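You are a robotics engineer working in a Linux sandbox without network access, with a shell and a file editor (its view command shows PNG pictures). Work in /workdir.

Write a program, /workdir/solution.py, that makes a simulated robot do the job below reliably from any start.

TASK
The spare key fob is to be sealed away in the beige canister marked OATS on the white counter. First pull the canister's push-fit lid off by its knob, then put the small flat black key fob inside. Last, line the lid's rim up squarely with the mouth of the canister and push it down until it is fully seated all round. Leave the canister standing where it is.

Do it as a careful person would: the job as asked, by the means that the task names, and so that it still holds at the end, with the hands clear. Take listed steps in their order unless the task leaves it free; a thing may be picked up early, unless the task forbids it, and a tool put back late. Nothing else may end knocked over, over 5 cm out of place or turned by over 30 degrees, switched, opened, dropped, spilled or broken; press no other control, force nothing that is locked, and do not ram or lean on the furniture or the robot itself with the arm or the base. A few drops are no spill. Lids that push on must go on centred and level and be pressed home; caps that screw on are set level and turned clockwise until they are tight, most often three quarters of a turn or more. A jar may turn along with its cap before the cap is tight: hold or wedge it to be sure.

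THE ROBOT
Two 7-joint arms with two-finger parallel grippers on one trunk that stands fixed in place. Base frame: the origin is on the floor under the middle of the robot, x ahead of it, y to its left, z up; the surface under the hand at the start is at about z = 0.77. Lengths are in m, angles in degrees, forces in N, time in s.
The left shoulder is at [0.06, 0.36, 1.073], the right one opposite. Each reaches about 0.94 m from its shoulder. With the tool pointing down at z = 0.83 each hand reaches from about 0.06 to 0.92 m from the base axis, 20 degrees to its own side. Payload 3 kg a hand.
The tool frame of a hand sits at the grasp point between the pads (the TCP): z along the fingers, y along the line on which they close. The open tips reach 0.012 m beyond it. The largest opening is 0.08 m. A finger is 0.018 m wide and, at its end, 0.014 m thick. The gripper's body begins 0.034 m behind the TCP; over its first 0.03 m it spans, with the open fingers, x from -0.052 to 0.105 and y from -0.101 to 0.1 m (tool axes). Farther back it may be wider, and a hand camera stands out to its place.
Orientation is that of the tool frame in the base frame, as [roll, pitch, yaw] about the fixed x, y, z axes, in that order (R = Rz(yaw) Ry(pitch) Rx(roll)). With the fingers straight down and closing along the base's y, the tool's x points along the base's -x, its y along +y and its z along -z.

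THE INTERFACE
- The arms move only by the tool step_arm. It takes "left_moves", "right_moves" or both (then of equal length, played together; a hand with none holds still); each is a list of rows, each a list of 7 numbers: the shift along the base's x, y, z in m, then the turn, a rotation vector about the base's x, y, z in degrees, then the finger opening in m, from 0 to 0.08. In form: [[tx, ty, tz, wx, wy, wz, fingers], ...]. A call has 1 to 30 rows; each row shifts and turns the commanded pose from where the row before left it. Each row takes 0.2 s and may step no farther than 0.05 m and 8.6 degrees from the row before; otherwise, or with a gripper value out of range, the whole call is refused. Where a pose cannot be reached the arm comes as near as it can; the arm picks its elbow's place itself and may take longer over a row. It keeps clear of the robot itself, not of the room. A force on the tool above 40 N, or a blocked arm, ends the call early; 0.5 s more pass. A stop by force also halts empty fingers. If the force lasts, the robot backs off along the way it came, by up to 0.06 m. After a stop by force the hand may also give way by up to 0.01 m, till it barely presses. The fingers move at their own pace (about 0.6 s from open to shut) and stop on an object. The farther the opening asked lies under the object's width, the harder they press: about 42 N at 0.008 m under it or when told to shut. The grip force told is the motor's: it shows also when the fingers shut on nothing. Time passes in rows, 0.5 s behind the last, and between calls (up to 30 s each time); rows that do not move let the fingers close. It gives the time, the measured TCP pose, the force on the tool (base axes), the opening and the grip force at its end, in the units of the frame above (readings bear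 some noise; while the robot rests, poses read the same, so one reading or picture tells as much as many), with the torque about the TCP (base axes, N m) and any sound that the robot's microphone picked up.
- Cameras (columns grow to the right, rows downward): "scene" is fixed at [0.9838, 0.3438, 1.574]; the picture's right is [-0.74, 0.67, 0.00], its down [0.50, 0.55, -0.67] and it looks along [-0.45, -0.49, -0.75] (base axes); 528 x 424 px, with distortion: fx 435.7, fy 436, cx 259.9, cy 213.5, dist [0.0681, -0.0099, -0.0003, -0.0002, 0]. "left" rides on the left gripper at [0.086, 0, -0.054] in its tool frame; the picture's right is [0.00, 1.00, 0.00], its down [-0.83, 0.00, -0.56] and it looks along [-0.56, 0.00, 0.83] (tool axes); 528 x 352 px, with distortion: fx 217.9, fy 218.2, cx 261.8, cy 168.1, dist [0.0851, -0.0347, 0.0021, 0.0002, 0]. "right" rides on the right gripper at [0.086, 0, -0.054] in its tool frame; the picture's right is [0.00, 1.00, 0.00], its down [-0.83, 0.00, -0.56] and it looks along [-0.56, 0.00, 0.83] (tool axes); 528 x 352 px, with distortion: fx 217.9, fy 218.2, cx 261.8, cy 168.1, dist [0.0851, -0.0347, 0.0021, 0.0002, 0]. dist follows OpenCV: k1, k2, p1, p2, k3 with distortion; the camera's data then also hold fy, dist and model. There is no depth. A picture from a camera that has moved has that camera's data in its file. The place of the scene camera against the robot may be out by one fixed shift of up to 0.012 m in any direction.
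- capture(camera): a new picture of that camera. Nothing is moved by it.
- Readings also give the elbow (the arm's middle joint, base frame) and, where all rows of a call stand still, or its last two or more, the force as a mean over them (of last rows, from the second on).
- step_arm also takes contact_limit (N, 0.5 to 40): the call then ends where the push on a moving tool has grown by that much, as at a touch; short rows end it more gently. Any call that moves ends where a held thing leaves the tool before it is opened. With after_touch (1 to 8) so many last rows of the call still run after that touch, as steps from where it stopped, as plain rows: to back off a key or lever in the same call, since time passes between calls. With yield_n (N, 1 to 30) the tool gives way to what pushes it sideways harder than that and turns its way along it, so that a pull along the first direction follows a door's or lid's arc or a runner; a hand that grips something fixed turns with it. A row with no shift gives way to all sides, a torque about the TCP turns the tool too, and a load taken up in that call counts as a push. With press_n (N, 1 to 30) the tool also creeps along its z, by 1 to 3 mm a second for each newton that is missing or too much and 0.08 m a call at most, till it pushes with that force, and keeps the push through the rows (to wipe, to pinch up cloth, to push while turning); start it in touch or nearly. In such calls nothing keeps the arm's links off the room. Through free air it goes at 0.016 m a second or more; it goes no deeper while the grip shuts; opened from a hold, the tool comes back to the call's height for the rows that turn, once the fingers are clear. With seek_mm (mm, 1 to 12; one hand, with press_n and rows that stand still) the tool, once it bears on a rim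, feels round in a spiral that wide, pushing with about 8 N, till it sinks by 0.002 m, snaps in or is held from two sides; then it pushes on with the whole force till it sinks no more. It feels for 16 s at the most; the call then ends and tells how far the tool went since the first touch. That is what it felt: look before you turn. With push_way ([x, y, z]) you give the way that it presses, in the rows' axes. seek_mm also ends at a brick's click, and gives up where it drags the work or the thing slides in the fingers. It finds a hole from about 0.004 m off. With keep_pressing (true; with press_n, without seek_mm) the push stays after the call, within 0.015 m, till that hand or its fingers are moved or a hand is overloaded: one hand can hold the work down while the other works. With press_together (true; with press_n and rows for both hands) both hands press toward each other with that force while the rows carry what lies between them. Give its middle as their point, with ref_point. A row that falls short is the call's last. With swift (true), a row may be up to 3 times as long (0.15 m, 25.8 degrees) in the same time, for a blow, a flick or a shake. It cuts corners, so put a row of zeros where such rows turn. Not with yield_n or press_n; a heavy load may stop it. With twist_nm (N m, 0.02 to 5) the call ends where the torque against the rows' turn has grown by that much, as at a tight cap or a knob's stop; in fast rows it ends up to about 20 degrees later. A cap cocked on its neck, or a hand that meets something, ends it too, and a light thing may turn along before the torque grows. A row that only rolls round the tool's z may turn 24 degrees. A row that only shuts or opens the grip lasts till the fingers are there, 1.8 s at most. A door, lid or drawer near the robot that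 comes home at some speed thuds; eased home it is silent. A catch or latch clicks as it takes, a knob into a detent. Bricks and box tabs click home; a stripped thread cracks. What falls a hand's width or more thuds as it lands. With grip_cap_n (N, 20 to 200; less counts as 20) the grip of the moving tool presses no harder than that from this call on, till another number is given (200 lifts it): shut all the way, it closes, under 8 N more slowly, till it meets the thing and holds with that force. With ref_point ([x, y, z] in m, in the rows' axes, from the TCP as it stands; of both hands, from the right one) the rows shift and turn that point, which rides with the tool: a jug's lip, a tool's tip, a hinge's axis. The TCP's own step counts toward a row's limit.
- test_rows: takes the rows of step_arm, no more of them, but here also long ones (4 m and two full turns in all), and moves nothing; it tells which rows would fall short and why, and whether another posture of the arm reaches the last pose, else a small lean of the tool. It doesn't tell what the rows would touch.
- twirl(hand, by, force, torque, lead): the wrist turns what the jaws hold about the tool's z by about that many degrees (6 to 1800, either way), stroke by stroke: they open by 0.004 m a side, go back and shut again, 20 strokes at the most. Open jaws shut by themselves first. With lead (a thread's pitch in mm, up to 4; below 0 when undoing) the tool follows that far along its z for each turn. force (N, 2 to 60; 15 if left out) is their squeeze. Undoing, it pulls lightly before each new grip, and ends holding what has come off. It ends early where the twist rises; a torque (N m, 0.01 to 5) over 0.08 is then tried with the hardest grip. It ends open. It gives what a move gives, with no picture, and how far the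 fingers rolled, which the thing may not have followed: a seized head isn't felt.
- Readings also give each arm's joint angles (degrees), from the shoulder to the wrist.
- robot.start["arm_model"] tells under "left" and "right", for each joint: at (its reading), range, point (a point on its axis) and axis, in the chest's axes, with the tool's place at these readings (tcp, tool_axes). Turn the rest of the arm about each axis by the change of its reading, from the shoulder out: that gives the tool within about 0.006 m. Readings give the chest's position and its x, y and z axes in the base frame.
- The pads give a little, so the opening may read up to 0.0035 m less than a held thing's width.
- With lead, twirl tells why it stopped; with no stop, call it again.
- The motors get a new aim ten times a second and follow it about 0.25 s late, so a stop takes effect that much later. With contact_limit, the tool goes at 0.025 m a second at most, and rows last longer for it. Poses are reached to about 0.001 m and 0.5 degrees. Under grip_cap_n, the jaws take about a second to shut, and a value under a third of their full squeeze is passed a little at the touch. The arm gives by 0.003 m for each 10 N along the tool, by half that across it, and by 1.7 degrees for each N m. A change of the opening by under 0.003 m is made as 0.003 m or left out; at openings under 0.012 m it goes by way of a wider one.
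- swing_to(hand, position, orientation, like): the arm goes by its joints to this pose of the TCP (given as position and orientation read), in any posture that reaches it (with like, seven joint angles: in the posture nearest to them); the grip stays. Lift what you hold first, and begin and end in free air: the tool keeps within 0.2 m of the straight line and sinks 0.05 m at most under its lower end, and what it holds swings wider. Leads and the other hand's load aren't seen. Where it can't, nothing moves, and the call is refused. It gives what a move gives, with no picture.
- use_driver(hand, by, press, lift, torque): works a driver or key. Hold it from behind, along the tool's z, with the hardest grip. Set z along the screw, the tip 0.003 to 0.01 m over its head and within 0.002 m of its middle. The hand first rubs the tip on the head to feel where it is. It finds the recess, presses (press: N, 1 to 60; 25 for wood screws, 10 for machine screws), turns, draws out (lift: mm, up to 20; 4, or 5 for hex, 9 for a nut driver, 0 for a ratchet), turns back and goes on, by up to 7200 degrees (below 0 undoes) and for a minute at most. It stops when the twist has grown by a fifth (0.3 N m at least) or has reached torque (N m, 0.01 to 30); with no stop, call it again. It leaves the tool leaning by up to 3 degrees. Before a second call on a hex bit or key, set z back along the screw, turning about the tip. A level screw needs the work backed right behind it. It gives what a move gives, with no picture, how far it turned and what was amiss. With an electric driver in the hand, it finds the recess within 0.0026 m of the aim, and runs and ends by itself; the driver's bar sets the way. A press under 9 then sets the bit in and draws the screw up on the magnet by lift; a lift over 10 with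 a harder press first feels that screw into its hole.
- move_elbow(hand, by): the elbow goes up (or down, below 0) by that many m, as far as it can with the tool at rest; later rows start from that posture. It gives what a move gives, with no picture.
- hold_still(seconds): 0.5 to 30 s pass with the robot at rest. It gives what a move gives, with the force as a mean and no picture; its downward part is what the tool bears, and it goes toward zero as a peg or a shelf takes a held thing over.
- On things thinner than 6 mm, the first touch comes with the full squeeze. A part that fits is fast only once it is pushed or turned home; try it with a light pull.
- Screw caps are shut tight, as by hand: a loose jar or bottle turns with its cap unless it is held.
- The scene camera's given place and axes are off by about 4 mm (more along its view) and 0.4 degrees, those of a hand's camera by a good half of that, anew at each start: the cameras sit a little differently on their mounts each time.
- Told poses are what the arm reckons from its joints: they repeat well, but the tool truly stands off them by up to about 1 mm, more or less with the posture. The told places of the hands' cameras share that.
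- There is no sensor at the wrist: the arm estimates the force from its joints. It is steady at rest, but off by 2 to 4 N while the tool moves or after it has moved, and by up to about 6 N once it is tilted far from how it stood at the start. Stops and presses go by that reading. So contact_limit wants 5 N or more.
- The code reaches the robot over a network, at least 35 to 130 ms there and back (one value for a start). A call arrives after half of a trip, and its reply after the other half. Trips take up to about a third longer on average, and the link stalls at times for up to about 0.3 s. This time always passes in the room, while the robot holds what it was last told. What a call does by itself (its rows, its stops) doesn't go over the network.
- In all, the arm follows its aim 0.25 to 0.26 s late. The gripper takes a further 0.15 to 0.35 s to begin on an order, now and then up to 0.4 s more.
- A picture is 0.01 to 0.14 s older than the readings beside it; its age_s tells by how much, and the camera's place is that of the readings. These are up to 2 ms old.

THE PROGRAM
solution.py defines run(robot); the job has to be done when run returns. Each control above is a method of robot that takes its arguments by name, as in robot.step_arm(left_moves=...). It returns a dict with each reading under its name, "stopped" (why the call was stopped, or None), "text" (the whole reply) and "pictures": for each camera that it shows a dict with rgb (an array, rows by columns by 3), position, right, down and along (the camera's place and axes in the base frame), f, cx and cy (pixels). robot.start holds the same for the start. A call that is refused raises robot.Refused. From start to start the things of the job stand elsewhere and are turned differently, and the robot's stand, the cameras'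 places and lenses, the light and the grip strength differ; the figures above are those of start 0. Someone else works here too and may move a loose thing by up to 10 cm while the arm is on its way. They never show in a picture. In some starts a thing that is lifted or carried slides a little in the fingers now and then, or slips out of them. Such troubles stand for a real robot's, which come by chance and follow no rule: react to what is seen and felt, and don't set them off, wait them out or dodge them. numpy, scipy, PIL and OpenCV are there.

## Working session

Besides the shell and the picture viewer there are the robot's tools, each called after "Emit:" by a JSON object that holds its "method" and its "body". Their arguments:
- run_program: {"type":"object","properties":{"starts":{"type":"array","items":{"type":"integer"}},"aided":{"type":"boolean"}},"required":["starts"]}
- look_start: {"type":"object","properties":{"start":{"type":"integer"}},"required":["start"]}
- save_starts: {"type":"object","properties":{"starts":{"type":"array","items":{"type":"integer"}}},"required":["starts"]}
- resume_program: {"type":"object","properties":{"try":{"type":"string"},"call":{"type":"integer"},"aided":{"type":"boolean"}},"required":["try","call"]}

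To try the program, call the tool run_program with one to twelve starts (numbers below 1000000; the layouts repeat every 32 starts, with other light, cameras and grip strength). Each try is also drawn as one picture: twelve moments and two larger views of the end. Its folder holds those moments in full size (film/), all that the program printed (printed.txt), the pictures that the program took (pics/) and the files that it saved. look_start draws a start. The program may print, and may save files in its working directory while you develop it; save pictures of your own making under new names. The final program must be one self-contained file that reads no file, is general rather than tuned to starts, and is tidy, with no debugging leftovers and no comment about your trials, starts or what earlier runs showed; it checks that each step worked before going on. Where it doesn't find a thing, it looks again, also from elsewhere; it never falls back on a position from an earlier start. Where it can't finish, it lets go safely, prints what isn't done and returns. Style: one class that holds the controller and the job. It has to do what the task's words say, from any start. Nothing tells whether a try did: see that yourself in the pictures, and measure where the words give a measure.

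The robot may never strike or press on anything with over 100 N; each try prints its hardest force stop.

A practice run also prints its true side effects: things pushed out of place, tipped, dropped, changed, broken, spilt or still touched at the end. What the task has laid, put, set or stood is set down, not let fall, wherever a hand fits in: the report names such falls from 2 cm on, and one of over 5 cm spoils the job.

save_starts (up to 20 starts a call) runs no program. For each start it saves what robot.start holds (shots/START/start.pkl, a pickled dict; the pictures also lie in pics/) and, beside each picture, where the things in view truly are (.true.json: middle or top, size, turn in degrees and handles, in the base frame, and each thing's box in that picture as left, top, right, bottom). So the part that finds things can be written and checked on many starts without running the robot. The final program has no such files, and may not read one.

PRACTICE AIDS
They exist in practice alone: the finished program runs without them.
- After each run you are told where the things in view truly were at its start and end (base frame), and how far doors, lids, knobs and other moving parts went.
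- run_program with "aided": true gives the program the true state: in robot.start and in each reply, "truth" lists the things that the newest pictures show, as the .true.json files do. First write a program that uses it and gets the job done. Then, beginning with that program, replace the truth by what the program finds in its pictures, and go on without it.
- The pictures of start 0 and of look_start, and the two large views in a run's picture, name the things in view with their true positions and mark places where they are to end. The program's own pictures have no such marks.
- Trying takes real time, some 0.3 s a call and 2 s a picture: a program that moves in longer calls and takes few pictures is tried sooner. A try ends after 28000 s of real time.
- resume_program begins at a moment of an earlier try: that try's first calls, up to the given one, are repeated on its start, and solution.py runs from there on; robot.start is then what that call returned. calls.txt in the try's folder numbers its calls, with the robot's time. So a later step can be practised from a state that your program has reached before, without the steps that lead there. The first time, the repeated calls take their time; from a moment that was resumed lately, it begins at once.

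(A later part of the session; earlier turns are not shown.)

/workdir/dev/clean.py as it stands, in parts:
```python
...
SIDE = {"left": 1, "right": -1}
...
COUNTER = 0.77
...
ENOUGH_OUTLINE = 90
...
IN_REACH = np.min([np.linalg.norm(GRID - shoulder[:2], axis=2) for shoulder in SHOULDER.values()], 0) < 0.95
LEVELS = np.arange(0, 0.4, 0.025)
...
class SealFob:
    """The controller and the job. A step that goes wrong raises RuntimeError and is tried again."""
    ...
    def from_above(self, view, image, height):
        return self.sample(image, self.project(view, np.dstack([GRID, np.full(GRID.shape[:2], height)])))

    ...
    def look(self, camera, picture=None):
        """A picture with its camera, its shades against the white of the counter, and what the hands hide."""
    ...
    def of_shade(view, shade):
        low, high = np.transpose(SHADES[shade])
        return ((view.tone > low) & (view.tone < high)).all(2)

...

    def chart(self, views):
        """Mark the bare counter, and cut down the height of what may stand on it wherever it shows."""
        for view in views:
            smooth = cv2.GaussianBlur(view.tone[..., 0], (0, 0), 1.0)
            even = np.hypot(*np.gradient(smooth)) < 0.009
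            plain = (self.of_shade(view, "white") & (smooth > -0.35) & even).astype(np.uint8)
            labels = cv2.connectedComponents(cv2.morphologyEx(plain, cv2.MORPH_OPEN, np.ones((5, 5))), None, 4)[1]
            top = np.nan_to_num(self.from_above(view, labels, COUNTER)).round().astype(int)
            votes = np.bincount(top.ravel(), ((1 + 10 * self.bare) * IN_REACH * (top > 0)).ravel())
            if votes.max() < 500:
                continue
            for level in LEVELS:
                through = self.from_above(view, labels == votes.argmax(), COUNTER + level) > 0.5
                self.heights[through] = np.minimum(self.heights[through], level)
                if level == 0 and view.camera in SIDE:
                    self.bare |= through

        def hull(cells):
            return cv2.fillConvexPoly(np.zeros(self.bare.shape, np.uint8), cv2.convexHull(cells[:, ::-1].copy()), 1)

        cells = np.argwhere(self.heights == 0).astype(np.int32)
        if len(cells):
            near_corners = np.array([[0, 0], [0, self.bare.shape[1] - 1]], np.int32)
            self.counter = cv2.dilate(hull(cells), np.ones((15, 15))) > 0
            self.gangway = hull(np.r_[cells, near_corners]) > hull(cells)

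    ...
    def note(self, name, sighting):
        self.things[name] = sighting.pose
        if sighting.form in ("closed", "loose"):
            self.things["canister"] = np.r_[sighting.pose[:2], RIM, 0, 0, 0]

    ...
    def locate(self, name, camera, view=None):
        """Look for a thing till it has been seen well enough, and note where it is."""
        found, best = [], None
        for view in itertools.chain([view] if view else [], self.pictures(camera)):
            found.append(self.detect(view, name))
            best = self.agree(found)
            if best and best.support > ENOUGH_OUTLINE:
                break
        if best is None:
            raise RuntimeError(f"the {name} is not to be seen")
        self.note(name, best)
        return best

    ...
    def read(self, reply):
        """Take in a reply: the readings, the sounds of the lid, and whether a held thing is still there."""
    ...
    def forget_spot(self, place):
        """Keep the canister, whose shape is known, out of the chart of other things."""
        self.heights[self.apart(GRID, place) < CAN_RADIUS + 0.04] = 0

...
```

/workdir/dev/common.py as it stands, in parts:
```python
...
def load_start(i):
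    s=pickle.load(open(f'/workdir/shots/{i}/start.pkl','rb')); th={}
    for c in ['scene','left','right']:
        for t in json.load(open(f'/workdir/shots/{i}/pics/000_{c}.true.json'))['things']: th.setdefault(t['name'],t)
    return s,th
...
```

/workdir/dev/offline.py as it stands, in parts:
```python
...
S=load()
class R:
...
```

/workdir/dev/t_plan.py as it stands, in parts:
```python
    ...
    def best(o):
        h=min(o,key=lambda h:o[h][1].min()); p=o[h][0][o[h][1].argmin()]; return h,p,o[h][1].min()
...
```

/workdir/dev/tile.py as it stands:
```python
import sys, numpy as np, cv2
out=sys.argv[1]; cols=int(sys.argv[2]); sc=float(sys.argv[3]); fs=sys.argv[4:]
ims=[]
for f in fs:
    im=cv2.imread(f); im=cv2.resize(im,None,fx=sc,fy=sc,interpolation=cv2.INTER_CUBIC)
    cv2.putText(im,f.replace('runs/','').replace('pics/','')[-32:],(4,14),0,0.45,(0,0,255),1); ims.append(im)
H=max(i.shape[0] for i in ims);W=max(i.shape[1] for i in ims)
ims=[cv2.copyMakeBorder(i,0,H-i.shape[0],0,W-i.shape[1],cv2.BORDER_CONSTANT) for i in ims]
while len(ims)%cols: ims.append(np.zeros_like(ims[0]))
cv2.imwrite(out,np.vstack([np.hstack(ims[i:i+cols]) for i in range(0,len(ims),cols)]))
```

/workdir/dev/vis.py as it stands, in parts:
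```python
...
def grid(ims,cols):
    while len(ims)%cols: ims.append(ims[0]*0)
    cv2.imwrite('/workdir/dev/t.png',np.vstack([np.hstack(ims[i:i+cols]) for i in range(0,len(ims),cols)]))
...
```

```bash
cd /workdir/dev && sed -n 680,1000p clean.py; cat debug_tail.py mk.sh
```

```text
                return False
        return True

    def go(self, hand, *poses, pace=0.04, within=0.002):
        """Go through free air and make sure of ending at the last pose."""
        for _ in range(4):
            if not self.move(hand, *poses, pace=pace):
                raise RuntimeError(f"the {hand} hand was stopped: {self.state['stopped']}")
            poses = poses[-1:]
            miss = poses[0] - self.pose(hand)
            if np.linalg.norm(miss[:3]) < within and abs(miss[3:]).max() < 1.5:
                return
        if np.linalg.norm(miss[:3]) > 0.004 or abs(miss[3:]).max() > 3:
            raise RuntimeError(f"the {hand} hand fell short")

    def lower(self, hand, pose, pace=0.005):
        """Go down to a pose or till a touch; gives how far above the pose the hand ended."""
        for _ in range(4):
            before = self.pose(hand)[2]
            if self.move(hand, pose, pace=pace, contact_limit=TOUCH) or before - self.pose(hand)[2] < 0.002:
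                break
        return self.pose(hand)[2] - pose[2]

    def set_fingers(self, hand, opening):
        self.opening[hand] = float(min(opening, 0.08))
        self.read(self.robot.step_arm(**{f"{hand}_moves": [[0, 0, 0, 0, 0, 0, self.opening[hand]]]}))

    def around(self, hand, radius, bearing, yaw):
        """An upright pose high above everything, at a distance and bearing from the shoulder."""
        way = np.array([np.cos(np.radians(bearing)), np.sin(np.radians(bearing))])
        return np.r_[SHOULDER[hand][:2] + radius * way, HIGH, yaw, 0, 0]

    def route(self, hand, goal):
        """The way to above a pose: straight up and across, with an empty hand's big turns made near the robot."""
        here = self.pose(hand)
        way = [self.raised(here)]
        if self.held is None and abs(goal[3] - here[3]) > 60:
            for pose in (here, goal):
                bearing = self.bearing(hand, pose)
                twist = np.clip(SIDE[hand] * (pose[3] - bearing), WRIST_TWIST[0] + 10, WRIST_TWIST[1] - 10)
                way.append(self.around(hand, 0.46, bearing, bearing + SIDE[hand] * twist))
        return [*way, self.raised(goal)]

    def travel(self, hand, goal):
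        self.go(hand, *self.route(hand, goal), pace=0.025 if self.held else 0.045)

    def rest(self, hand):
        """Take an empty hand out of the way, with its camera towards the work."""
        pose = self.around(hand, 0.42, 0, -25 * SIDE[hand])
        if np.linalg.norm(self.pose(hand)[:3] - pose[:3]) > 0.01:
            self.travel(hand, pose)

    def make_way(self, hand):
        self.rest("left" if hand == "right" else "right")

    def let_go(self, hand):
        """Open the fingers just enough and take the hand straight up."""
        self.held = None
        self.set_fingers(hand, self.width(hand) + RELEASE)
        self.go(hand, self.raised(self.pose(hand)), pace=0.02, within=0.004)

    # ---------------------------------------------------------------- the job

    def take(self, name, grasps, opening, widths):
        """Take hold of a thing, looking at it anew all the way down; gives the hand."""
        def shift_since(before):
            shift = (self.things[name] - before) * [1, 1, 1, 1, 0, 0]
            shift[3] = (shift[3] + 90) % 180 - 90
            return shift

        for _ in range(ATTEMPTS):
            hand, grasp = self.choose({hand: grasps(hand) for hand in SIDE}, f"take the {name}")
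            self.opening[hand] = opening
            self.travel(hand, grasp)
            for up, leeway in ((HOVER - grasp[2], 0.005), (0.03, 0.008), (0, 0.006)):
                if self.pose(hand)[2] > grasp[2] + up + 0.01 and self.lower(hand, self.shifted(grasp, up)) > 0.004:
                    raise RuntimeError(f"the hand met something on its way to the {name}")
                before = self.things[name]
                self.locate(name, hand)
                shift = shift_since(before)
                if np.linalg.norm(shift[:3]) > leeway or abs(shift[3]) > 8:
                    break
                grasp = grasp + shift
            else:
                break
        else:
            raise RuntimeError(f"the {name} is never where it was seen before")

        self.go(hand, grasp, pace=0.004, within=0.001)
        self.set_fingers(hand, 0)
        if not widths[0] < self.width(hand) < widths[1]:
            self.let_go(hand)
            raise RuntimeError(f"the fingers missed the {name}")
        grip = self.compose(self.inverse(self.pose(hand)), self.things[name])
        if name == "lid":
            grip = self.compose(grip, np.array([0, 0, 0, -grip[3], 0, 0]))
        self.held = SimpleNamespace(name=name, hand=hand, grip=grip, origin=grasp)
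        self.go(hand, self.shifted(grasp, 0.015), pace=0.003, within=0.004)
        self.go(hand, self.raised(grasp), pace=0.02)
        return hand

    def take_lid(self):
        """Lift the lid by its knob and see how it hangs; gives the hand and its picture."""
        hand = self.take("lid", self.knob_grasps, KNOB_OPENING, (0.014, 0.026))
        return hand, self.see_held_lid(hand)

    def see_held_lid(self, hand):
        """Measure the lid's pose in the fingers; gives the picture."""
        view = self.look(hand)
        fits = [self.measure(view, "lid", "loose", self.things["lid"] + [0, 0, 0, 0, lean, 0])
                for lean in (0, -8, 8, -16, 16)]
        pose, score = max(fits, key=lambda fit: fit[1])
        if not score:
            raise RuntimeError("the lid doesn't show in the fingers")
        self.things["lid"] = pose
        self.held.grip = self.compose(self.inverse(self.pose(hand)), pose)
        return view

    def set_down(self, hand, pose):
        """Carry what the hand holds to a pose, lower it till it bears on something and let go."""
        self.travel(hand, pose)
        if self.lower(hand, self.shifted(pose, 0.008)) < 0.002:
            self.lower(hand, self.shifted(pose, -0.004), pace=0.002)
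        self.let_go(hand)

    def open_canister(self):
        """Pull the lid off by its knob and lay it on the counter."""
        if "lid" not in self.things:
            self.locate("lid", "right")
        if "canister" not in self.things:
            self.locate("canister", "right")
        lid = self.things["lid"]
        if lid[2] > RIM or self.apart(lid, self.things.get("fob", SHOULDER["left"])) < 0.09:
            self.forget_spot(self.things["canister"])
            hand, view = self.take_lid()
            self.locate("canister", hand, view)
            self.set_down(*self.choose({hand: self.lid_rests(hand)}, "set the lid down"))
            if self.locate("lid", hand).form != "lying":
                raise RuntimeError("the lid is not lying on the counter")

    def forget_spot(self, place):
        """Keep the canister, whose shape is known, out of the chart of other things."""
        self.heights[self.apart(GRID, place) < CAN_RADIUS + 0.04] = 0

    def fob_shows_inside(self, view):
        """Whether the canister's floor, as far as the picture shows it, has a dark thing on it."""
        can = self.things["canister"]
        mouth = self.covered(view, self.to_base(self.models["open"][0][0], can), -2) & ~view.hidden
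        floor = self.from_above(view, np.where(mouth, view.tone[..., 0], np.nan), FOB_LYING + 0.006)
        floor = floor[(self.apart(GRID, can) < 0.04) & np.isfinite(floor)]
        return len(floor) > 60 and (floor < np.percentile(floor, 90) - 0.9).sum() * CELL ** 2 > 0.0004

    def fob_is_inside(self):
        """Look into the canister from right above."""
        def sights(hand):
            poses = self.stances(hand, np.r_[self.things["canister"][:2], RIM + 0.01], range(-36, 1, 4)).reshape(-1, 6)
            poses[:, :3] -= self.turn(poses) @ [-0.04, 0, -0.09]
            return poses, self.rate(hand, poses, 0.08, "fob")

        hand, pose = self.choose({hand: sights(hand) for hand in SIDE}, "look into the canister")
        self.travel(hand, pose)
        view = self.look(hand)
        self.locate("canister", hand, view)
        return self.fob_shows_inside(view)

    def put_fob_in(self):
        """Take the fob, hold it as deep in the canister as the hand fits, and let go."""
        if "fob" not in self.things:
            if self.fob_was_lifted and self.fob_is_inside():
                return
            self.locate("fob", "left")
        self.locate("canister", "right")
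        hand = self.take("fob", self.fob_grasps, 0.08, (0.028, 0.072))
        self.fob_was_lifted = True

        for _ in range(ATTEMPTS):
            _, release = self.choose({hand: self.fob_releases(hand, self.width(hand), self.held.grip)},
                                     "reach into the canister")
            self.travel(hand, release)
            for height, leeway in ((HOVER, 0.004), (RIM + 0.035, 0.004), (release[2], 0.008)):
                release[2], depth = height, release[2]
                if self.pose(hand)[2] > height + 0.01 and self.lower(hand, release) > 0.004:
                    raise RuntimeError("the hand met something on its way into the canister")
                before = self.things["canister"]
                self.locate("canister", hand)
                if self.apart(before, self.things["canister"]) > leeway:
                    break
                release[:3] = *(release[:2] + self.things["canister"][:2] - before[:2]), depth
            else:
                break
        else:
            raise RuntimeError("the canister is never where it was seen before")

        self.let_go(hand)
        del self.things["fob"]
        view = self.look(hand)
        self.locate("canister", hand, view)
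        if not self.fob_shows_inside(view) and not self.fob_is_inside():
            raise RuntimeError("the fob doesn't show in the canister")

    def line_up(self, hand):
        """Bring the lid level and centred above the mouth, seeing both in one picture; gives the seated hand pose."""
        for _ in range(8):
            seat = np.r_[self.things["canister"][:2], KNOB_SEATED]
            if self.apart(self.things["lid"], seat) > 0.01:
                self.travel(*self.choose({hand: self.lid_holds(hand, [seat])}, "bring the lid to the canister"))
            view = self.see_held_lid(hand)
            seen_by = self.locate("canister", hand, view).camera
            lid, can = self.things["lid"], self.things["canister"]
            pose = self.compose(np.r_[can[:2], KNOB_SEATED, lid[3], 0, 0], self.inverse(self.held.grip))
            if seen_by == hand and self.apart(lid, can) < 0.0015 and abs(lid[4:]).max() < 1:
                return pose
            if self.apart(lid, can) <= 0.01:
                self.go(hand, self.raised(pose), pace=0.01, within=0.001)
        raise RuntimeError("the lid won't line up with the mouth")

    def press(self, hand, free):
        """Push straight down in small steps, firmly and till the lid snaps home."""
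        for _ in range(14):
            force = self.push(hand) - free
            if force > (PRESS if self.snapped else PRESS_MOST):
                break
            self.read(self.robot.step_arm(**{f"{hand}_moves": [[0, 0, -0.0015, 0, 0, 0, self.opening[hand]]]}))
            if self.state["stopped"]:
                break

    def seat_lid(self):
        """Take the lid, line it up with the mouth and push it down over the rim."""
        hand, _ = self.take_lid()
        for _ in range(3):
            seated = self.line_up(hand)
            above = self.shifted(seated, LID_OVERLAP + 0.005)
            if self.lower(hand, above) < 0.003:
                self.go(hand, above, pace=0.004, within=0.0004)
                free = self.push(hand)
                if self.lower(hand, seated, pace=0.002) < 0.005:
                    self.press(hand, free)
                    self.let_go(hand)
                    return hand
            self.go(hand, self.raised(self.pose(hand)), pace=0.005)
        raise RuntimeError("the lid keeps landing on the rim")

    def close_canister(self):
        """Seat the lid, then press it home once more with shut fingers, which can't pull it loose again."""
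        if "canister" not in self.things and self.locate("lid", "right").form == "lying":
            self.locate("canister", "right")
        if "lid" not in self.things:
            self.locate("lid", "right")
        hand = self.seat_lid()
        if self.locate("lid", hand).form != "closed":
            raise RuntimeError("the lid sits askew")

        top = np.r_[self.things["lid"][:3], self.pose(hand)[3:]]
        top[:3] += [0, 0, KNOB_HALF_HEIGHT] + 0.012 * self.turn(top)[:, 2]
        self.set_fingers(hand, 0)
        self.lower(hand, self.shifted(top, 0.008))
        free = self.push(hand)
        if abs(self.lower(hand, self.shifted(top, -0.001), pace=0.002)) < 0.005:
            self.press(hand, free)
        self.go(hand, self.raised(top), pace=0.01, within=0.004)
        self.set_fingers(hand, 0.08)
        if self.locate("lid", hand).form != "closed" or not self.snapped:
            raise RuntimeError("the lid has not snapped home")

    def back_off(self):
        """After trouble: put back what is held, clear the hands away and forget where things were."""
        def put_back():
            self.read(self.robot.hold_still(seconds=1.0))
            if self.held:
                self.set_down(self.held.hand, self.held.origin)

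        def release():
            if self.held:
                self.lower(self.held.hand, self.held.origin)
                self.let_go(self.held.hand)

        for action in (put_back, release, lambda: self.rest("left"), lambda: self.rest("right")):
            try:
                action()
            except (RuntimeError, self.robot.Refused) as trouble:
                print(f"While backing off: {trouble}.")
        self.things.clear()

    def run(self):
        steps = [(self.open_canister, "the lid is not off"),
                 (self.put_fob_in, "the fob is not in the canister"),
                 (self.close_canister, "the lid is not pressed home")]
        self.survey()
        for number, (step, _) in enumerate(steps):
            for _ in range(ATTEMPTS):
                try:
                    step()
                    break
                except (RuntimeError, self.robot.Refused) as trouble:
                    print(f"Trouble: {trouble}.")
                    self.back_off()
            else:
                print("Not done: " + "; ".join(undone for _, undone in steps[number:]) + ".")
                return
        self.back_off()
        print("Done: the fob is in the canister and the lid is pressed home.")


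def run(robot):
    SealFob(robot).run()


# ======================================================================= development logging
import time as _time, traceback as _tb
_LOG = []
def _log(*a):
    with open("log.txt", "a") as f: f.write(" ".join(str(x) for x in a) + "\n")
def _p(p): return "[%.4f %.4f %.4f|%.1f %.1f %.1f]" % tuple(p)
class _Robot:
    def __init__(s, r): s._r = r; s.n = 0; s.job = None; s.truth = {}; s.start = r.start; s.Refused = r.Refused; s.upd(r.start)
    def upd(s, rep):
        t = rep.get("truth")
        for x in t if isinstance(t, list) else []: s.truth[x["name"]] = x
    def __getattr__(s, name):
        f = getattr(s._r, name)
        def call(**k):
            s.n += 1; rep = f(**k); s.upd(rep)
            if name == "test_rows":
                if "every" not in rep["text"]: _log(s.n, "  test", rep["text"][:220])
            elif name == "capture": _log(s.n, "  capture", k["camera"])
            else:
                h = "left" if "left_moves" in k else "right"; old = s.job.state; s.job.state = rep
                tr = " ".join("%s(%.3f %.3f %.3f t%s)" % (n[0], *s.truth[n]["centre"], s.truth[n]["tilt"]) for n in ("canister", "lid", "key fob") if n in s.truth)
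                _log(s.n, "  %.0fs" % rep["time_s"], h[0], len(k.get(h + "_moves", [])), "c" if "contact_limit" in k else "", _p(s.job.pose(h)), "F", rep[h + "_wrist_force"], "w", rep[h + "_width"], "q7", rep[h + "_joint angles"][6],
                     "STOP " + rep["stopped"][:110] if rep["stopped"] else "", [l for l in rep["text"].splitlines() if l.startswith("heard")] or "", tr)
                s.job.state = old
            return rep
        return call
class _Job(SealFob):
    def note(s, name, g):
        t = s.robot.truth.get({"fob": "key fob"}.get(name, name)); e = ""
        if t: e = "err mm %s" % np.round((g.pose[:3] - t["centre"] - np.array([0, 0, {"lid": .017, "canister": .068, "fob": 0}[name]])) * 1000, 1)
        _log("    see", name, g.form, g.camera, _p(g.pose), "%.0f/%.0f" % (g.score, g.support), e); super().note(name, g)
    def choose(s, options, purpose):
        costs = {h: round(float(o[1].min()), 2) for h, o in options.items()}
        _log("  CHOOSE", purpose, costs)
        h, p = super().choose(options, purpose); _log("    ->", h, _p(p), np.round(np.ravel(s.strain(h, p[None])), 3)); return h, p
    def see_held_lid(s, hand):
        v = super().see_held_lid(hand); _log("    held lid", _p(s.things["lid"]), "grip", _p(s.held.grip)); return v
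    def fob_shows_inside(s, view):
        r = super().fob_shows_inside(view); _log("    inside", r); return r
    def back_off(s):
        if _tb.format_exc().startswith("Trace"): _log("TROUBLE", _tb.format_exc().strip().splitlines()[-1], [f.name for f in _tb.extract_tb(__import__("sys").exc_info()[2])])
        super().back_off()
def run(robot):
    r = _Robot(robot); j = _Job(r); r.job = j; t = _time.process_time()
    j.run(); _log("mount", {h: np.round(m * 1000, 1).tolist() for h, m in j.mount.items()}); print("calls", r.n, "sim", j.state["time_s"], "cpu %.0f" % (_time.process_time() - t))
#!/bin/sh
cd /workdir/dev
if [ "$1" = clean ]; then cp clean.py ../solution.py; else cat clean.py debug_tail.py > ../solution.py; fi
python -m py_compile ../solution.py && wc -l clean.py
```

```bash
cd /workdir/dev && cat offline.py t_map.py t_plan.py; cat vis.py | head -40; python tile.py /workdir/dev/t2.png 3 1.0 ../shots/0/pics/*.png ../shots/25/pics/*.png; ls ../shots/0/pics
```

```text
from common import *
import importlib.util, sys, time
def load(path='/workdir/dev/clean.py'):
    sp=importlib.util.spec_from_file_location('sol',path); m=importlib.util.module_from_spec(sp); sp.loader.exec_module(m); return m
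S=load()
class R:
    Refused=Exception
    def __init__(s,st): s.start=st
    def test_rows(s,**k): return {'text':'every row is in reach'}
class J(S.SealFob):
    def pose(s,h):
        M=S.Rotation.from_euler('xyz',s.state[h+'_orientation'],degrees=True).as_matrix()@S.UPRIGHT
        return np.r_[s.state[h+'_position'],s.angles(M,0)]
    def width(s,h): return s.state[h+'_width']
np.set_printoptions(precision=2,suppress=True,linewidth=170)
from vis import *
ims=[]
for i in map(int,sys.argv[1:]):
    s,th=load_start(i); j=S.SealFob(R(s)); j.survey(); j.forget_spot(j.things['canister'])
    h=np.where(j.gangway,0,np.minimum(j.heights,.4)); im=cv2.applyColorMap((h/.4*255).astype(np.uint8),cv2.COLORMAP_VIRIDIS); im[j.bare]=(255,255,255); im[j.gangway]=(90,90,90)
    for n,r in (('canister',.053),('fob',.025)): cv2.circle(im,tuple(((j.things[n][:2]-S.CORNER)/S.CELL).astype(int)[::-1].tolist()),int(r/S.CELL),(0,0,255),1)
    v=j.look('right',s['pictures']['right']); top=np.nan_to_num(j.from_above(v,s['pictures']['right']['rgb'],.77)).astype(np.uint8)[:,:,::-1]
    ims+=[cv2.putText(im.copy(),str(i),(3,14),0,.5,(0,0,255),1),top]
grid(ims,4)
from offline import *
for i in map(int,sys.argv[1:]) if len(sys.argv)>1 else range(32):
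    s,th=load_start(i); j=S.SealFob(R(s)); t0=time.process_time(); j.survey(); j.forget_spot(j.things['canister']); out=f'{i:2d}'
    def best(o):
        h=min(o,key=lambda h:o[h][1].min()); p=o[h][0][o[h][1].argmin()]; return h,p,o[h][1].min()
    def fm(h,p,c): return ' %s y%4.0f l%3.0f c%4.1f'%(h[0],p[3]-j.bearing(h,p),p[4],c)
    def at(h,p):
        j.state=dict(j.state); j.pose=lambda hh,h=h,p=p: p if hh==h else j.around(hh,.42,0,-25*S.SIDE[hh])
    h,p,c=best({h:j.knob_grasps(h) for h in S.SIDE}); out+=' knob'+fm(h,p,c); at(h,j.raised(p))
    j.things['lid'][3]=p[3]; j.held=S.SimpleNamespace(grip=j.compose(j.inverse(p),j.things['lid']))
    h,p,c=best({h:j.lid_rests(h)}); out+=' | rest (%.2f %.2f)'%tuple(p[:2]-j.things['canister'][:2])+fm(h,p,c); j.things['lid']=np.r_[p[:2],S.KNOB_LYING,0,0,0]; j.held=None; at(h,j.raised(p))
    j.things['fob']=np.r_[th['key fob']['centre'],th['key fob']['yaw'],0,0]
    h,p,c=best({h:j.fob_grasps(h) for h in S.SIDE}); sk=(p[3]-j.things['fob'][3]+45)%180-45; out+=' | fob'+fm(h,p,c)+' sk%3.0f off%2.0f'%(sk,j.apart(p,j.things['fob'])*1000); at(h,j.raised(p))
    h,p,c=best({h:j.fob_releases(h,.06 if sk>45 else .035,j.compose(j.inverse(p),j.things['fob']))}); out+=' | rel'+fm(h,p,c)+' z%3.0f'%((p[2]-S.RIM)*1000)
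    print(out,'%.0fs'%(time.process_time()-t0))
from offline import *
def overlay(j,v,rgb,name,pose,hidden=None,sc=3,size=300):
    im=cv2.resize(rgb[:,:,::-1],None,fx=sc,fy=sc,interpolation=cv2.INTER_CUBIC)
    h=v.hidden if hidden is None else v.hidden|hidden
    ends,dark=j.outline(v,name,np.array(pose,float),h)
    if len(ends):
        for u in j.project(v,j.to_base(ends.mean(1),pose)): cv2.circle(im,tuple(np.rint((u+.5)*sc-.5).astype(int)),1,(255,0,0),-1)
    c=(j.project(v,pose[:3]-[0,0,.02*(name!='fob')])+.5)*sc
    return cv2.getRectSubPix(im,(size,size),(float(np.clip(c[0],0,im.shape[1])),float(np.clip(c[1],0,im.shape[0]))))
def grid(ims,cols):
    while len(ims)%cols: ims.append(ims[0]*0)
    cv2.imwrite('/workdir/dev/t.png',np.vstack([np.hstack(ims[i:i+cols]) for i in range(0,len(ims),cols)]))
if __name__=='__main__':
  ims=[]
  for i in (0,2,6,15):
    s,th=load_start(i); j=J(R(s))
    for h in S.SIDE: j.calibrate(h,s['pictures'][h])
    for cam in ('scene','left','right'):
        v=j.look(cam,s['pictures'][cam]); c=np.r_[th['lid']['centre'][:2],.93,0,0,0]
        top=j.from_above(v,np.where(v.hidden,np.nan,v.tone[...,1]),.93); con=np.nan_to_num(j.mean_around(top,0,.008)-j.mean_around(top,.018,.035))
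        near=j.apart(S.GRID,c)<.025; k=np.argmax(con*near); c2=np.r_[S.GRID.reshape(-1,2)[k],c[2:]]
        p,sh,m=j.fit(v,lambda at:j.outline(v,'lid',at,v.hidden),c2,[.02,.02,.001,60,.3,.3],(9,6,4,2.5,2.5,2.5))
        print(i,cam,'con %.2f rank %d'%(con.ravel()[k],((con>con.ravel()[k])&(con==cv2.dilate(con,np.ones((15,15))))).sum()),(c2-c)[:2]*1000,(p-c)[:3]*1000,round(sh,2),round(m),j.measure(v,'lid',c2)[1])
        ims.append(overlay(j,v,s['pictures'][cam]['rgb'],'lid',p,size=260))
  grid(ims,6)
000_left.json
000_left.png
000_left.true.json
000_right.json
000_right.png
000_right.true.json
000_scene.json
000_scene.png
000_scene.true.json
```

View /workdir/dev/t2.png

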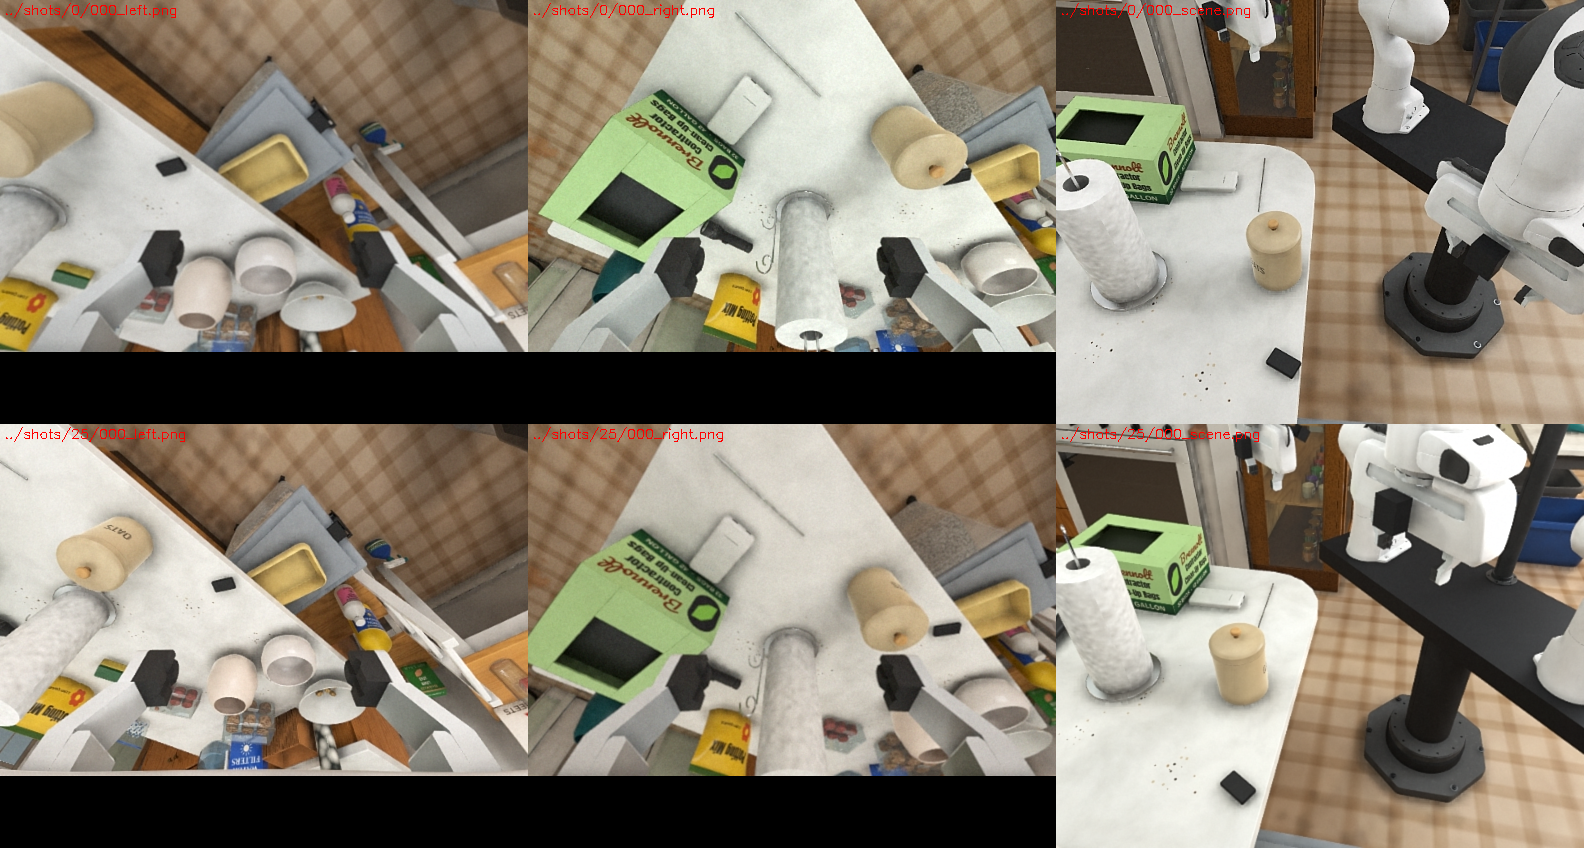

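```bash
cd /workdir/dev && python - <<'E'
s=open('clean.py').read()
old=s[s.index("            votes = np.bincount(top.ravel(), ((1 + 10"):s.index("                self.heights[through] = np.minimum")]
new='''            areas = np.bincount(top.ravel(), (IN_REACH * (top > 0)).ravel(), labels.max() + 1)
            shown = (areas > max(600, areas.max() / 6))[labels]
            for level in LEVELS:
                through = self.from_above(view, shown, COUNTER + level) > 0.5
'''
s=s.replace(old,new)
open('clean.py','w').write(s)
E
python t_map.py 0 9 25 29 10 18 1 17
```

```text
(no output)
```

View /workdir/dev/t.png

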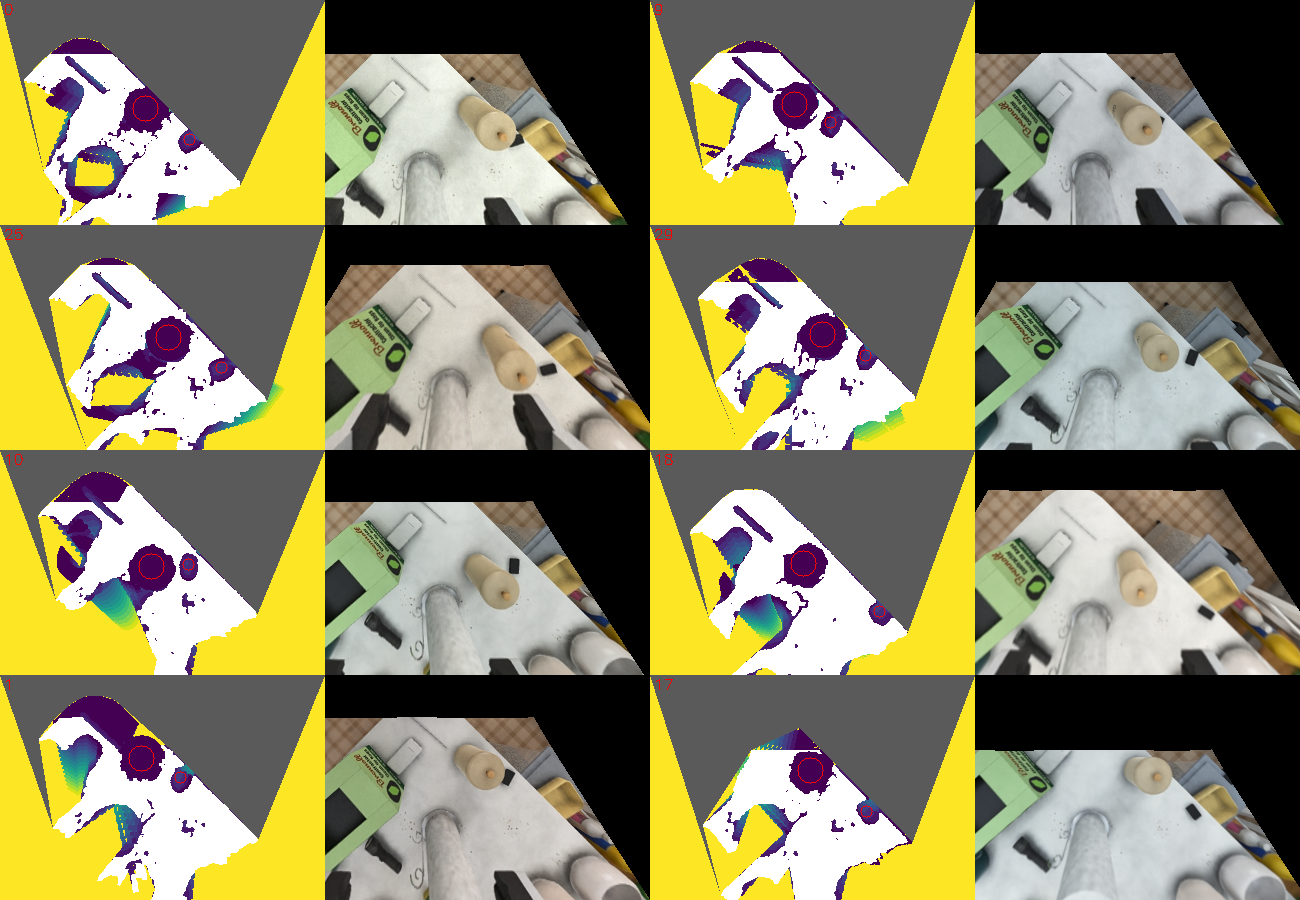

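```bash
cd /workdir/dev && cat > t_reg.py <<'E'
from vis import *
ims=[]
for i in map(int,sys.argv[1:]):
    s,th=load_start(i); j=S.SealFob(R(s))
    for cam in ('left','right','scene'):
        view=j.look(cam,s['pictures'][cam]); shown=j.counter_in(view)
        im=s['pictures'][cam]['rgb'][:,:,::-1].copy(); im[shown,2]//=2
        ims.append(cv2.resize(im,(440,293),interpolation=cv2.INTER_AREA))
grid(ims,3)
E
python - <<'E'
s=open('/workdir/dev/clean.py').read()
a=s.index("    def chart(self, views):"); b=s.index("            for level in LEVELS:\n                through")
new='''    def counter_in(self, view):
        """The mask of bare counter in a picture: its large, even, white patches."""
        smooth = cv2.GaussianBlur(view.tone[..., 0], (0, 0), 1.0)
        even = np.hypot(*np.gradient(smooth)) < 0.009
        plain = (self.of_shade(view, "white") & (smooth > -0.35) & even).astype(np.uint8)
        labels = cv2.connectedComponents(cv2.morphologyEx(plain, cv2.MORPH_OPEN, np.ones((5, 5))), None, 4)[1]
        top = np.nan_to_num(self.from_above(view, labels, COUNTER)).round().astype(int)
        areas = np.bincount(top.ravel(), (IN_REACH * (top > 0)).ravel(), labels.max() + 1)
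        return (areas > max(600, areas.max() / 6))[labels]

    def chart(self, views):
        """Mark the bare counter, and cut down the height of what may stand on it wherever it shows."""
        for view in views:
            shown = self.counter_in(view)
'''
open('/workdir/dev/clean.py','w').write(s[:a]+new+s[b:])
E
python t_reg.py 10 18 1 17
```

```text
(no output)
```

View /workdir/dev/t.png

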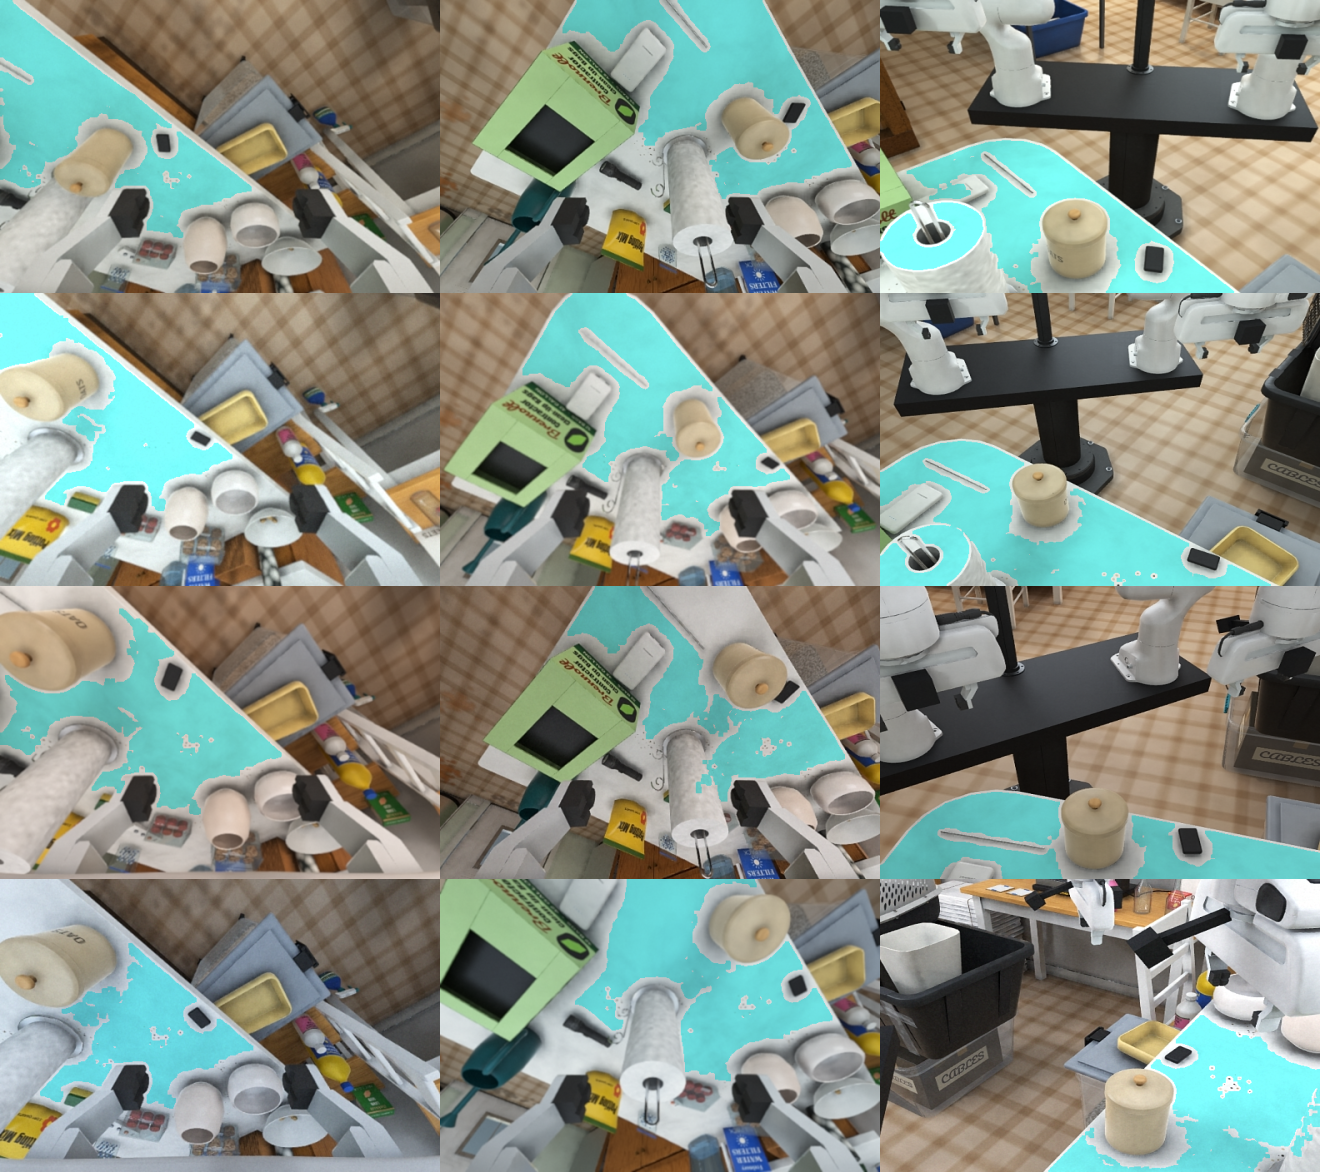

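```bash
cd /workdir/dev && python - <<'E'
s=open('/workdir/dev/clean.py').read()
s=s.replace("return (areas > max(600, areas.max() / 6))[labels]","return (areas >= max(600, areas.max() / (6 if view.camera in SIDE else 1)))[labels]")
s=s.replace("self.gangway = hull(np.r_[cells, near_corners]) > hull(cells)",
"self.gangway = cv2.dilate(hull(np.r_[cells, near_corners]) - hull(cells), np.ones((9, 9))) > 0")
s=s.replace('''            if best and best.support > ENOUGH_OUTLINE:
                self.note(name, best)

    # ----''','''            if best and best.support > ENOUGH_OUTLINE:
                self.note(name, best)
                self.forget_spot(best.pose)

    # ----''')
s=s.replace('"""Keep the canister, whose shape is known, out of the chart of other things."""','"""Keep a thing of the job, whose shape is known, out of the chart of other things."""')
open('/workdir/dev/clean.py','w').write(s)
E
python t_plan.py
```

```text
 0 knob r y   0 l  0 c 0.6 | rest (0.03 -0.18) r y  46 l -0 c 1.1 | fob l y -50 l 15 c 2.2 sk  0 off 0 | rel l y  -0 l  4 c 0.6 z-25 2s
 1 knob l y   0 l  0 c 2.4 | rest (0.21 0.25) l y -10 l -0 c 3.7 | fob l y  11 l  0 c 3.1 sk 10 off 0 | rel l y  -0 l  0 c 1.8 z-26 2s
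 2 knob r y -10 l  0 c 0.7 | rest (-0.10 -0.13) r y  -3 l  0 c 1.2 | fob l y -47 l  3 c 3.9 sk-20 off12 | rel l y -20 l  0 c 0.6 z-20 2s
 3 knob r y -10 l  0 c 0.6 | rest (0.17 0.06) r y -54 l -0 c 4.6 | fob r y -11 l  9 c 3.1 sk-10 off 0 | rel r y   0 l  0 c-0.0 z-26 2s
 4 knob r y   0 l  0 c 0.5 | rest (-0.18 -0.05) r y   1 l -0 c 3.6 | fob r y -42 l  6 c 0.7 sk  0 off 0 | rel r y -20 l  0 c 0.1 z-26 2s
 5 knob r y   0 l  0 c 0.6 | rest (0.17 -0.07) r y  -4 l -0 c 1.6 | fob r y  39 l  0 c 0.5 sk  0 off 0 | rel r y  30 l  0 c 0.2 z-26 2s
 6 knob r y -20 l  0 c 1.3 | rest (0.14 0.07) r y -37 l  0 c 3.6 | fob l y -73 l  0 c 3.1 sk  0 off 0 | rel l y -60 l 12 c 2.0 z-19 2s
 7 knob r y -10 l  0 c 0.6 | rest (-0.18 -0.05) r y -12 l  0 c 3.7 | fob l y   5 l 12 c 1.2 sk  0 off 0 | rel l y  20 l  0 c 0.3 z-26 2s
 8 knob r y -10 l  0 c 0.6 | rest (0.06 -0.19) r y  21 l -0 c 4.4 | fob l y -56 l 18 c 3.0 sk  0 off 0 | rel l y   0 l  4 c 0.5 z-25 2s
 9 knob r y  50 l  0 c 1.2 | rest (0.10 -0.16) r y  20 l -0 c 4.4 | fob l y -89 l  6 c 6.8 sk 90 off 0 | rel l y -80 l  0 c 3.6 z 14 2s
10 knob r y -30 l  0 c 0.7 | rest (-0.18 -0.05) r y -33 l -0 c 1.0 | fob l y -68 l  0 c 5.4 sk 90 off 0 | rel l y  -0 l  8 c 3.1 z 14 2s
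11 knob r y -10 l  0 c 0.5 | rest (-0.17 -0.03) r y  19 l -0 c 3.1 | fob r y-104 l  6 c 2.9 sk 10 off 0 | rel r y   0 l  0 c 0.6 z-26 2s
12 knob r y -10 l  0 c 0.5 | rest (-0.17 -0.02) r y   2 l -0 c 1.4 | fob r y   9 l  6 c 3.9 sk-10 off 0 | rel r y  10 l  0 c 0.1 z-26 2s
13 knob r y -10 l  0 c 0.6 | rest (-0.20 -0.09) r y  -6 l -0 c 3.7 | fob r y -47 l 12 c 2.1 sk  0 off 0 | rel r y -40 l  0 c 0.2 z-26 2s
14 knob r y -40 l  4 c 1.1 | rest (-0.15 -0.06) r y  -9 l  4 c 1.9 | fob l y -19 l 18 c 6.3 sk 10 off 0 | rel l y   0 l 28 c 3.6 z -6 2s
15 knob r y   0 l  0 c 0.6 | rest (0.12 -0.12) r y  -2 l -0 c 2.2 | fob l y -37 l 12 c 1.7 sk  0 off 0 | rel l y   0 l  4 c 0.4 z-25 2s
16 knob r y   0 l  0 c 0.6 | rest (-0.14 -0.09) r y   4 l -0 c 1.6 | fob l y 130 l-33 c 7.9 sk 20 off 0 | rel l y  -0 l 16 c 2.4 z-17 2s
17 knob r y -20 l  0 c 0.6 | rest (0.04 -0.16) r y -50 l -0 c 2.1 | fob l y  50 l  0 c 0.6 sk  0 off 0 | rel l y   0 l  0 c 0.3 z-26 2s
18 knob r y   0 l  0 c 0.6 | rest (-0.12 -0.07) r y   2 l -0 c 3.2 | fob l y-123 l-42 c 5.9 sk-10 off12 | rel l y  -0 l  4 c 0.9 z-23 2s
19 knob r y   0 l  2 c 0.7 | rest (-0.16 -0.09) r y   3 l  2 c 0.9 | fob l y 144 l-45 c11.9 sk 90 off 0 | rel l y  -0 l 28 c 5.0 z 15 2s
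20 knob r y -80 l  0 c 1.4 | rest (-0.18 -0.03) r y  -8 l  0 c 1.4 | fob l y-161 l-27 c12.5 sk100 off 0 | rel l y   0 l 24 c 4.8 z 14 2s
21 knob r y -50 l  0 c 0.9 | rest (-0.15 -0.05) r y   9 l -0 c 3.0 | fob l y-145 l-42 c 6.3 sk  0 off 0 | rel l y   0 l 12 c 2.2 z-19 2s
22 knob r y -20 l  0 c 0.6 | rest (0.03 -0.18) r y -94 l -0 c 4.4 | fob l y-105 l  0 c 3.3 sk 10 off 0 | rel l y   0 l  4 c 0.8 z-24 2s
23 knob r y   0 l  2 c 0.9 | rest (-0.16 -0.02) r y  -3 l  2 c 1.9 | fob r y  24 l 15 c 3.5 sk-10 off 0 | rel r y -10 l  4 c 0.6 z-25 2s
24 knob r y -20 l  4 c 0.9 | rest (-0.17 -0.00) r y  -9 l  4 c 1.5 | fob r y 190 l-27 c 7.4 sk-10 off 0 | rel r y -20 l  0 c 1.4 z-25 2s
25 knob r y   0 l  0 c 0.6 | rest (-0.13 -0.08) r y   1 l -0 c 1.8 | fob l y -62 l  0 c 0.9 sk -0 off 0 | rel l y -30 l  0 c 0.2 z-26 2s
26 knob l y -10 l 20 c 2.2 | rest (-0.20 -0.06) l y   1 l 20 c 2.2 | fob l y  -6 l  9 c 4.1 sk-10 off12 | rel l y -20 l 16 c 2.3 z-14 2s
27 knob r y -60 l  0 c 1.0 | rest (-0.17 -0.02) r y -48 l -0 c 1.8 | fob l y-147 l-39 c 7.7 sk-10 off 0 | rel l y   0 l 20 c 3.1 z-13 2s
28 knob r y -10 l  0 c 0.6 | rest (0.17 0.03) r y -51 l -0 c 3.1 | fob l y  -1 l  0 c 0.1 sk  0 off 0 | rel l y  10 l  0 c 0.1 z-26 2s
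29 knob r y -20 l  0 c 0.6 | rest (-0.01 -0.18) r y -66 l -0 c 1.5 | fob l y   5 l  0 c 1.6 sk 10 off 0 | rel l y -20 l  0 c 0.4 z-26 2s
30 knob r y   0 l  0 c 0.6 | rest (0.09 0.13) r y  -8 l -0 c 2.5 | fob l y   5 l  9 c 2.1 sk  0 off 0 | rel l y   0 l  8 c 1.4 z-22 2s
31 knob r y -10 l  0 c 0.5 | rest (-0.17 -0.05) r y  -9 l -0 c 4.3 | fob r y-107 l  0 c 0.9 sk  0 off 0 | rel r y   0 l  0 c 0.4 z-26 2s
```

```bash
cd /workdir/dev && ./mk.sh
```

```text
988 clean.py
```

Emit:
{"method": "run_program", "body": {"starts": [0,5], "aided": true}}

```text
start 0: the program ran to its end; ended at 217 s after 156 calls; force stops 0; side effects: none; picture: runs/008_start0/film.png
truly, at the start (base frame, m): canister middle [0.684, -0.117, 0.837], turned 92.0 degrees; key fob middle [0.807, 0.054, 0.776], turned 108.0 degrees; lid middle [0.684, -0.117, 0.913], turned 92.0 degrees; plant stake middle [0.544, -0.361, 0.772], turned -132.0 degrees; power bank middle [0.643, -0.453, 0.778], turned -133.0 degrees; paper towel roll middle [0.933, -0.311, 0.918], turned -135.0 degrees
truly, at the end (base frame, m): canister middle [0.685, -0.118, 0.837], turned 92.0 degrees; key fob middle [0.681, -0.118, 0.78], turned 167.0 degrees; lid middle [0.685, -0.118, 0.913], turned 122.0 degrees; plant stake middle [0.544, -0.361, 0.772], turned -132.0 degrees
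truly, parts that move: litter bin lid turns from 0 (shut) to 80 (open) degrees: -0 at the start, -0 to -0 on the way, -0 at the end; litter bin clasp turns from 0 (shut) to 80 (open) degrees: -0 at the start, -0 to -0 on the way, -0 at the end
Trouble: the lid has not snapped home.
Done: the fob is in the canister and the lid is pressed home.
calls 156 sim 216.5 cpu 8

start 5: the program ran to its end; ended at 443 s after 188 calls; force stops 0; side effects: none; picture: runs/008_start5/film.png
truly, at the start (base frame, m): canister middle [0.546, -0.181, 0.837], turned 129.0 degrees; key fob middle [0.697, 0.01, 0.776], turned -111.0 degrees; lid middle [0.546, -0.181, 0.913], turned 129.0 degrees; plant stake middle [0.509, -0.325, 0.772], turned -132.0 degrees; power bank middle [0.608, -0.417, 0.778], turned -133.0 degrees
truly, at the end (base frame, m): canister middle [0.546, -0.181, 0.837], turned 129.0 degrees; key fob middle [0.697, 0.01, 0.776], turned -111.0 degrees; plant stake middle [0.509, -0.325, 0.772], turned -132.0 degrees; power bank middle [0.608, -0.417, 0.778], turned -133.0 degrees
truly, parts that move: litter bin lid turns from 0 (shut) to 80 (open) degrees: -0 at the start, -0 to -0 on the way, -0 at the end
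Trouble: the right hand fell short.
Trouble: the hand met something on its way to the fob.
Trouble: the hand met something on its way to the fob.
Trouble: the hand met something on its way to the fob.
Trouble: the right hand fell short.
Trouble: the right hand fell short.
Not done: the fob is not in the canister; the lid is not pressed home.
calls 188 sim 442.8 cpu 13
```

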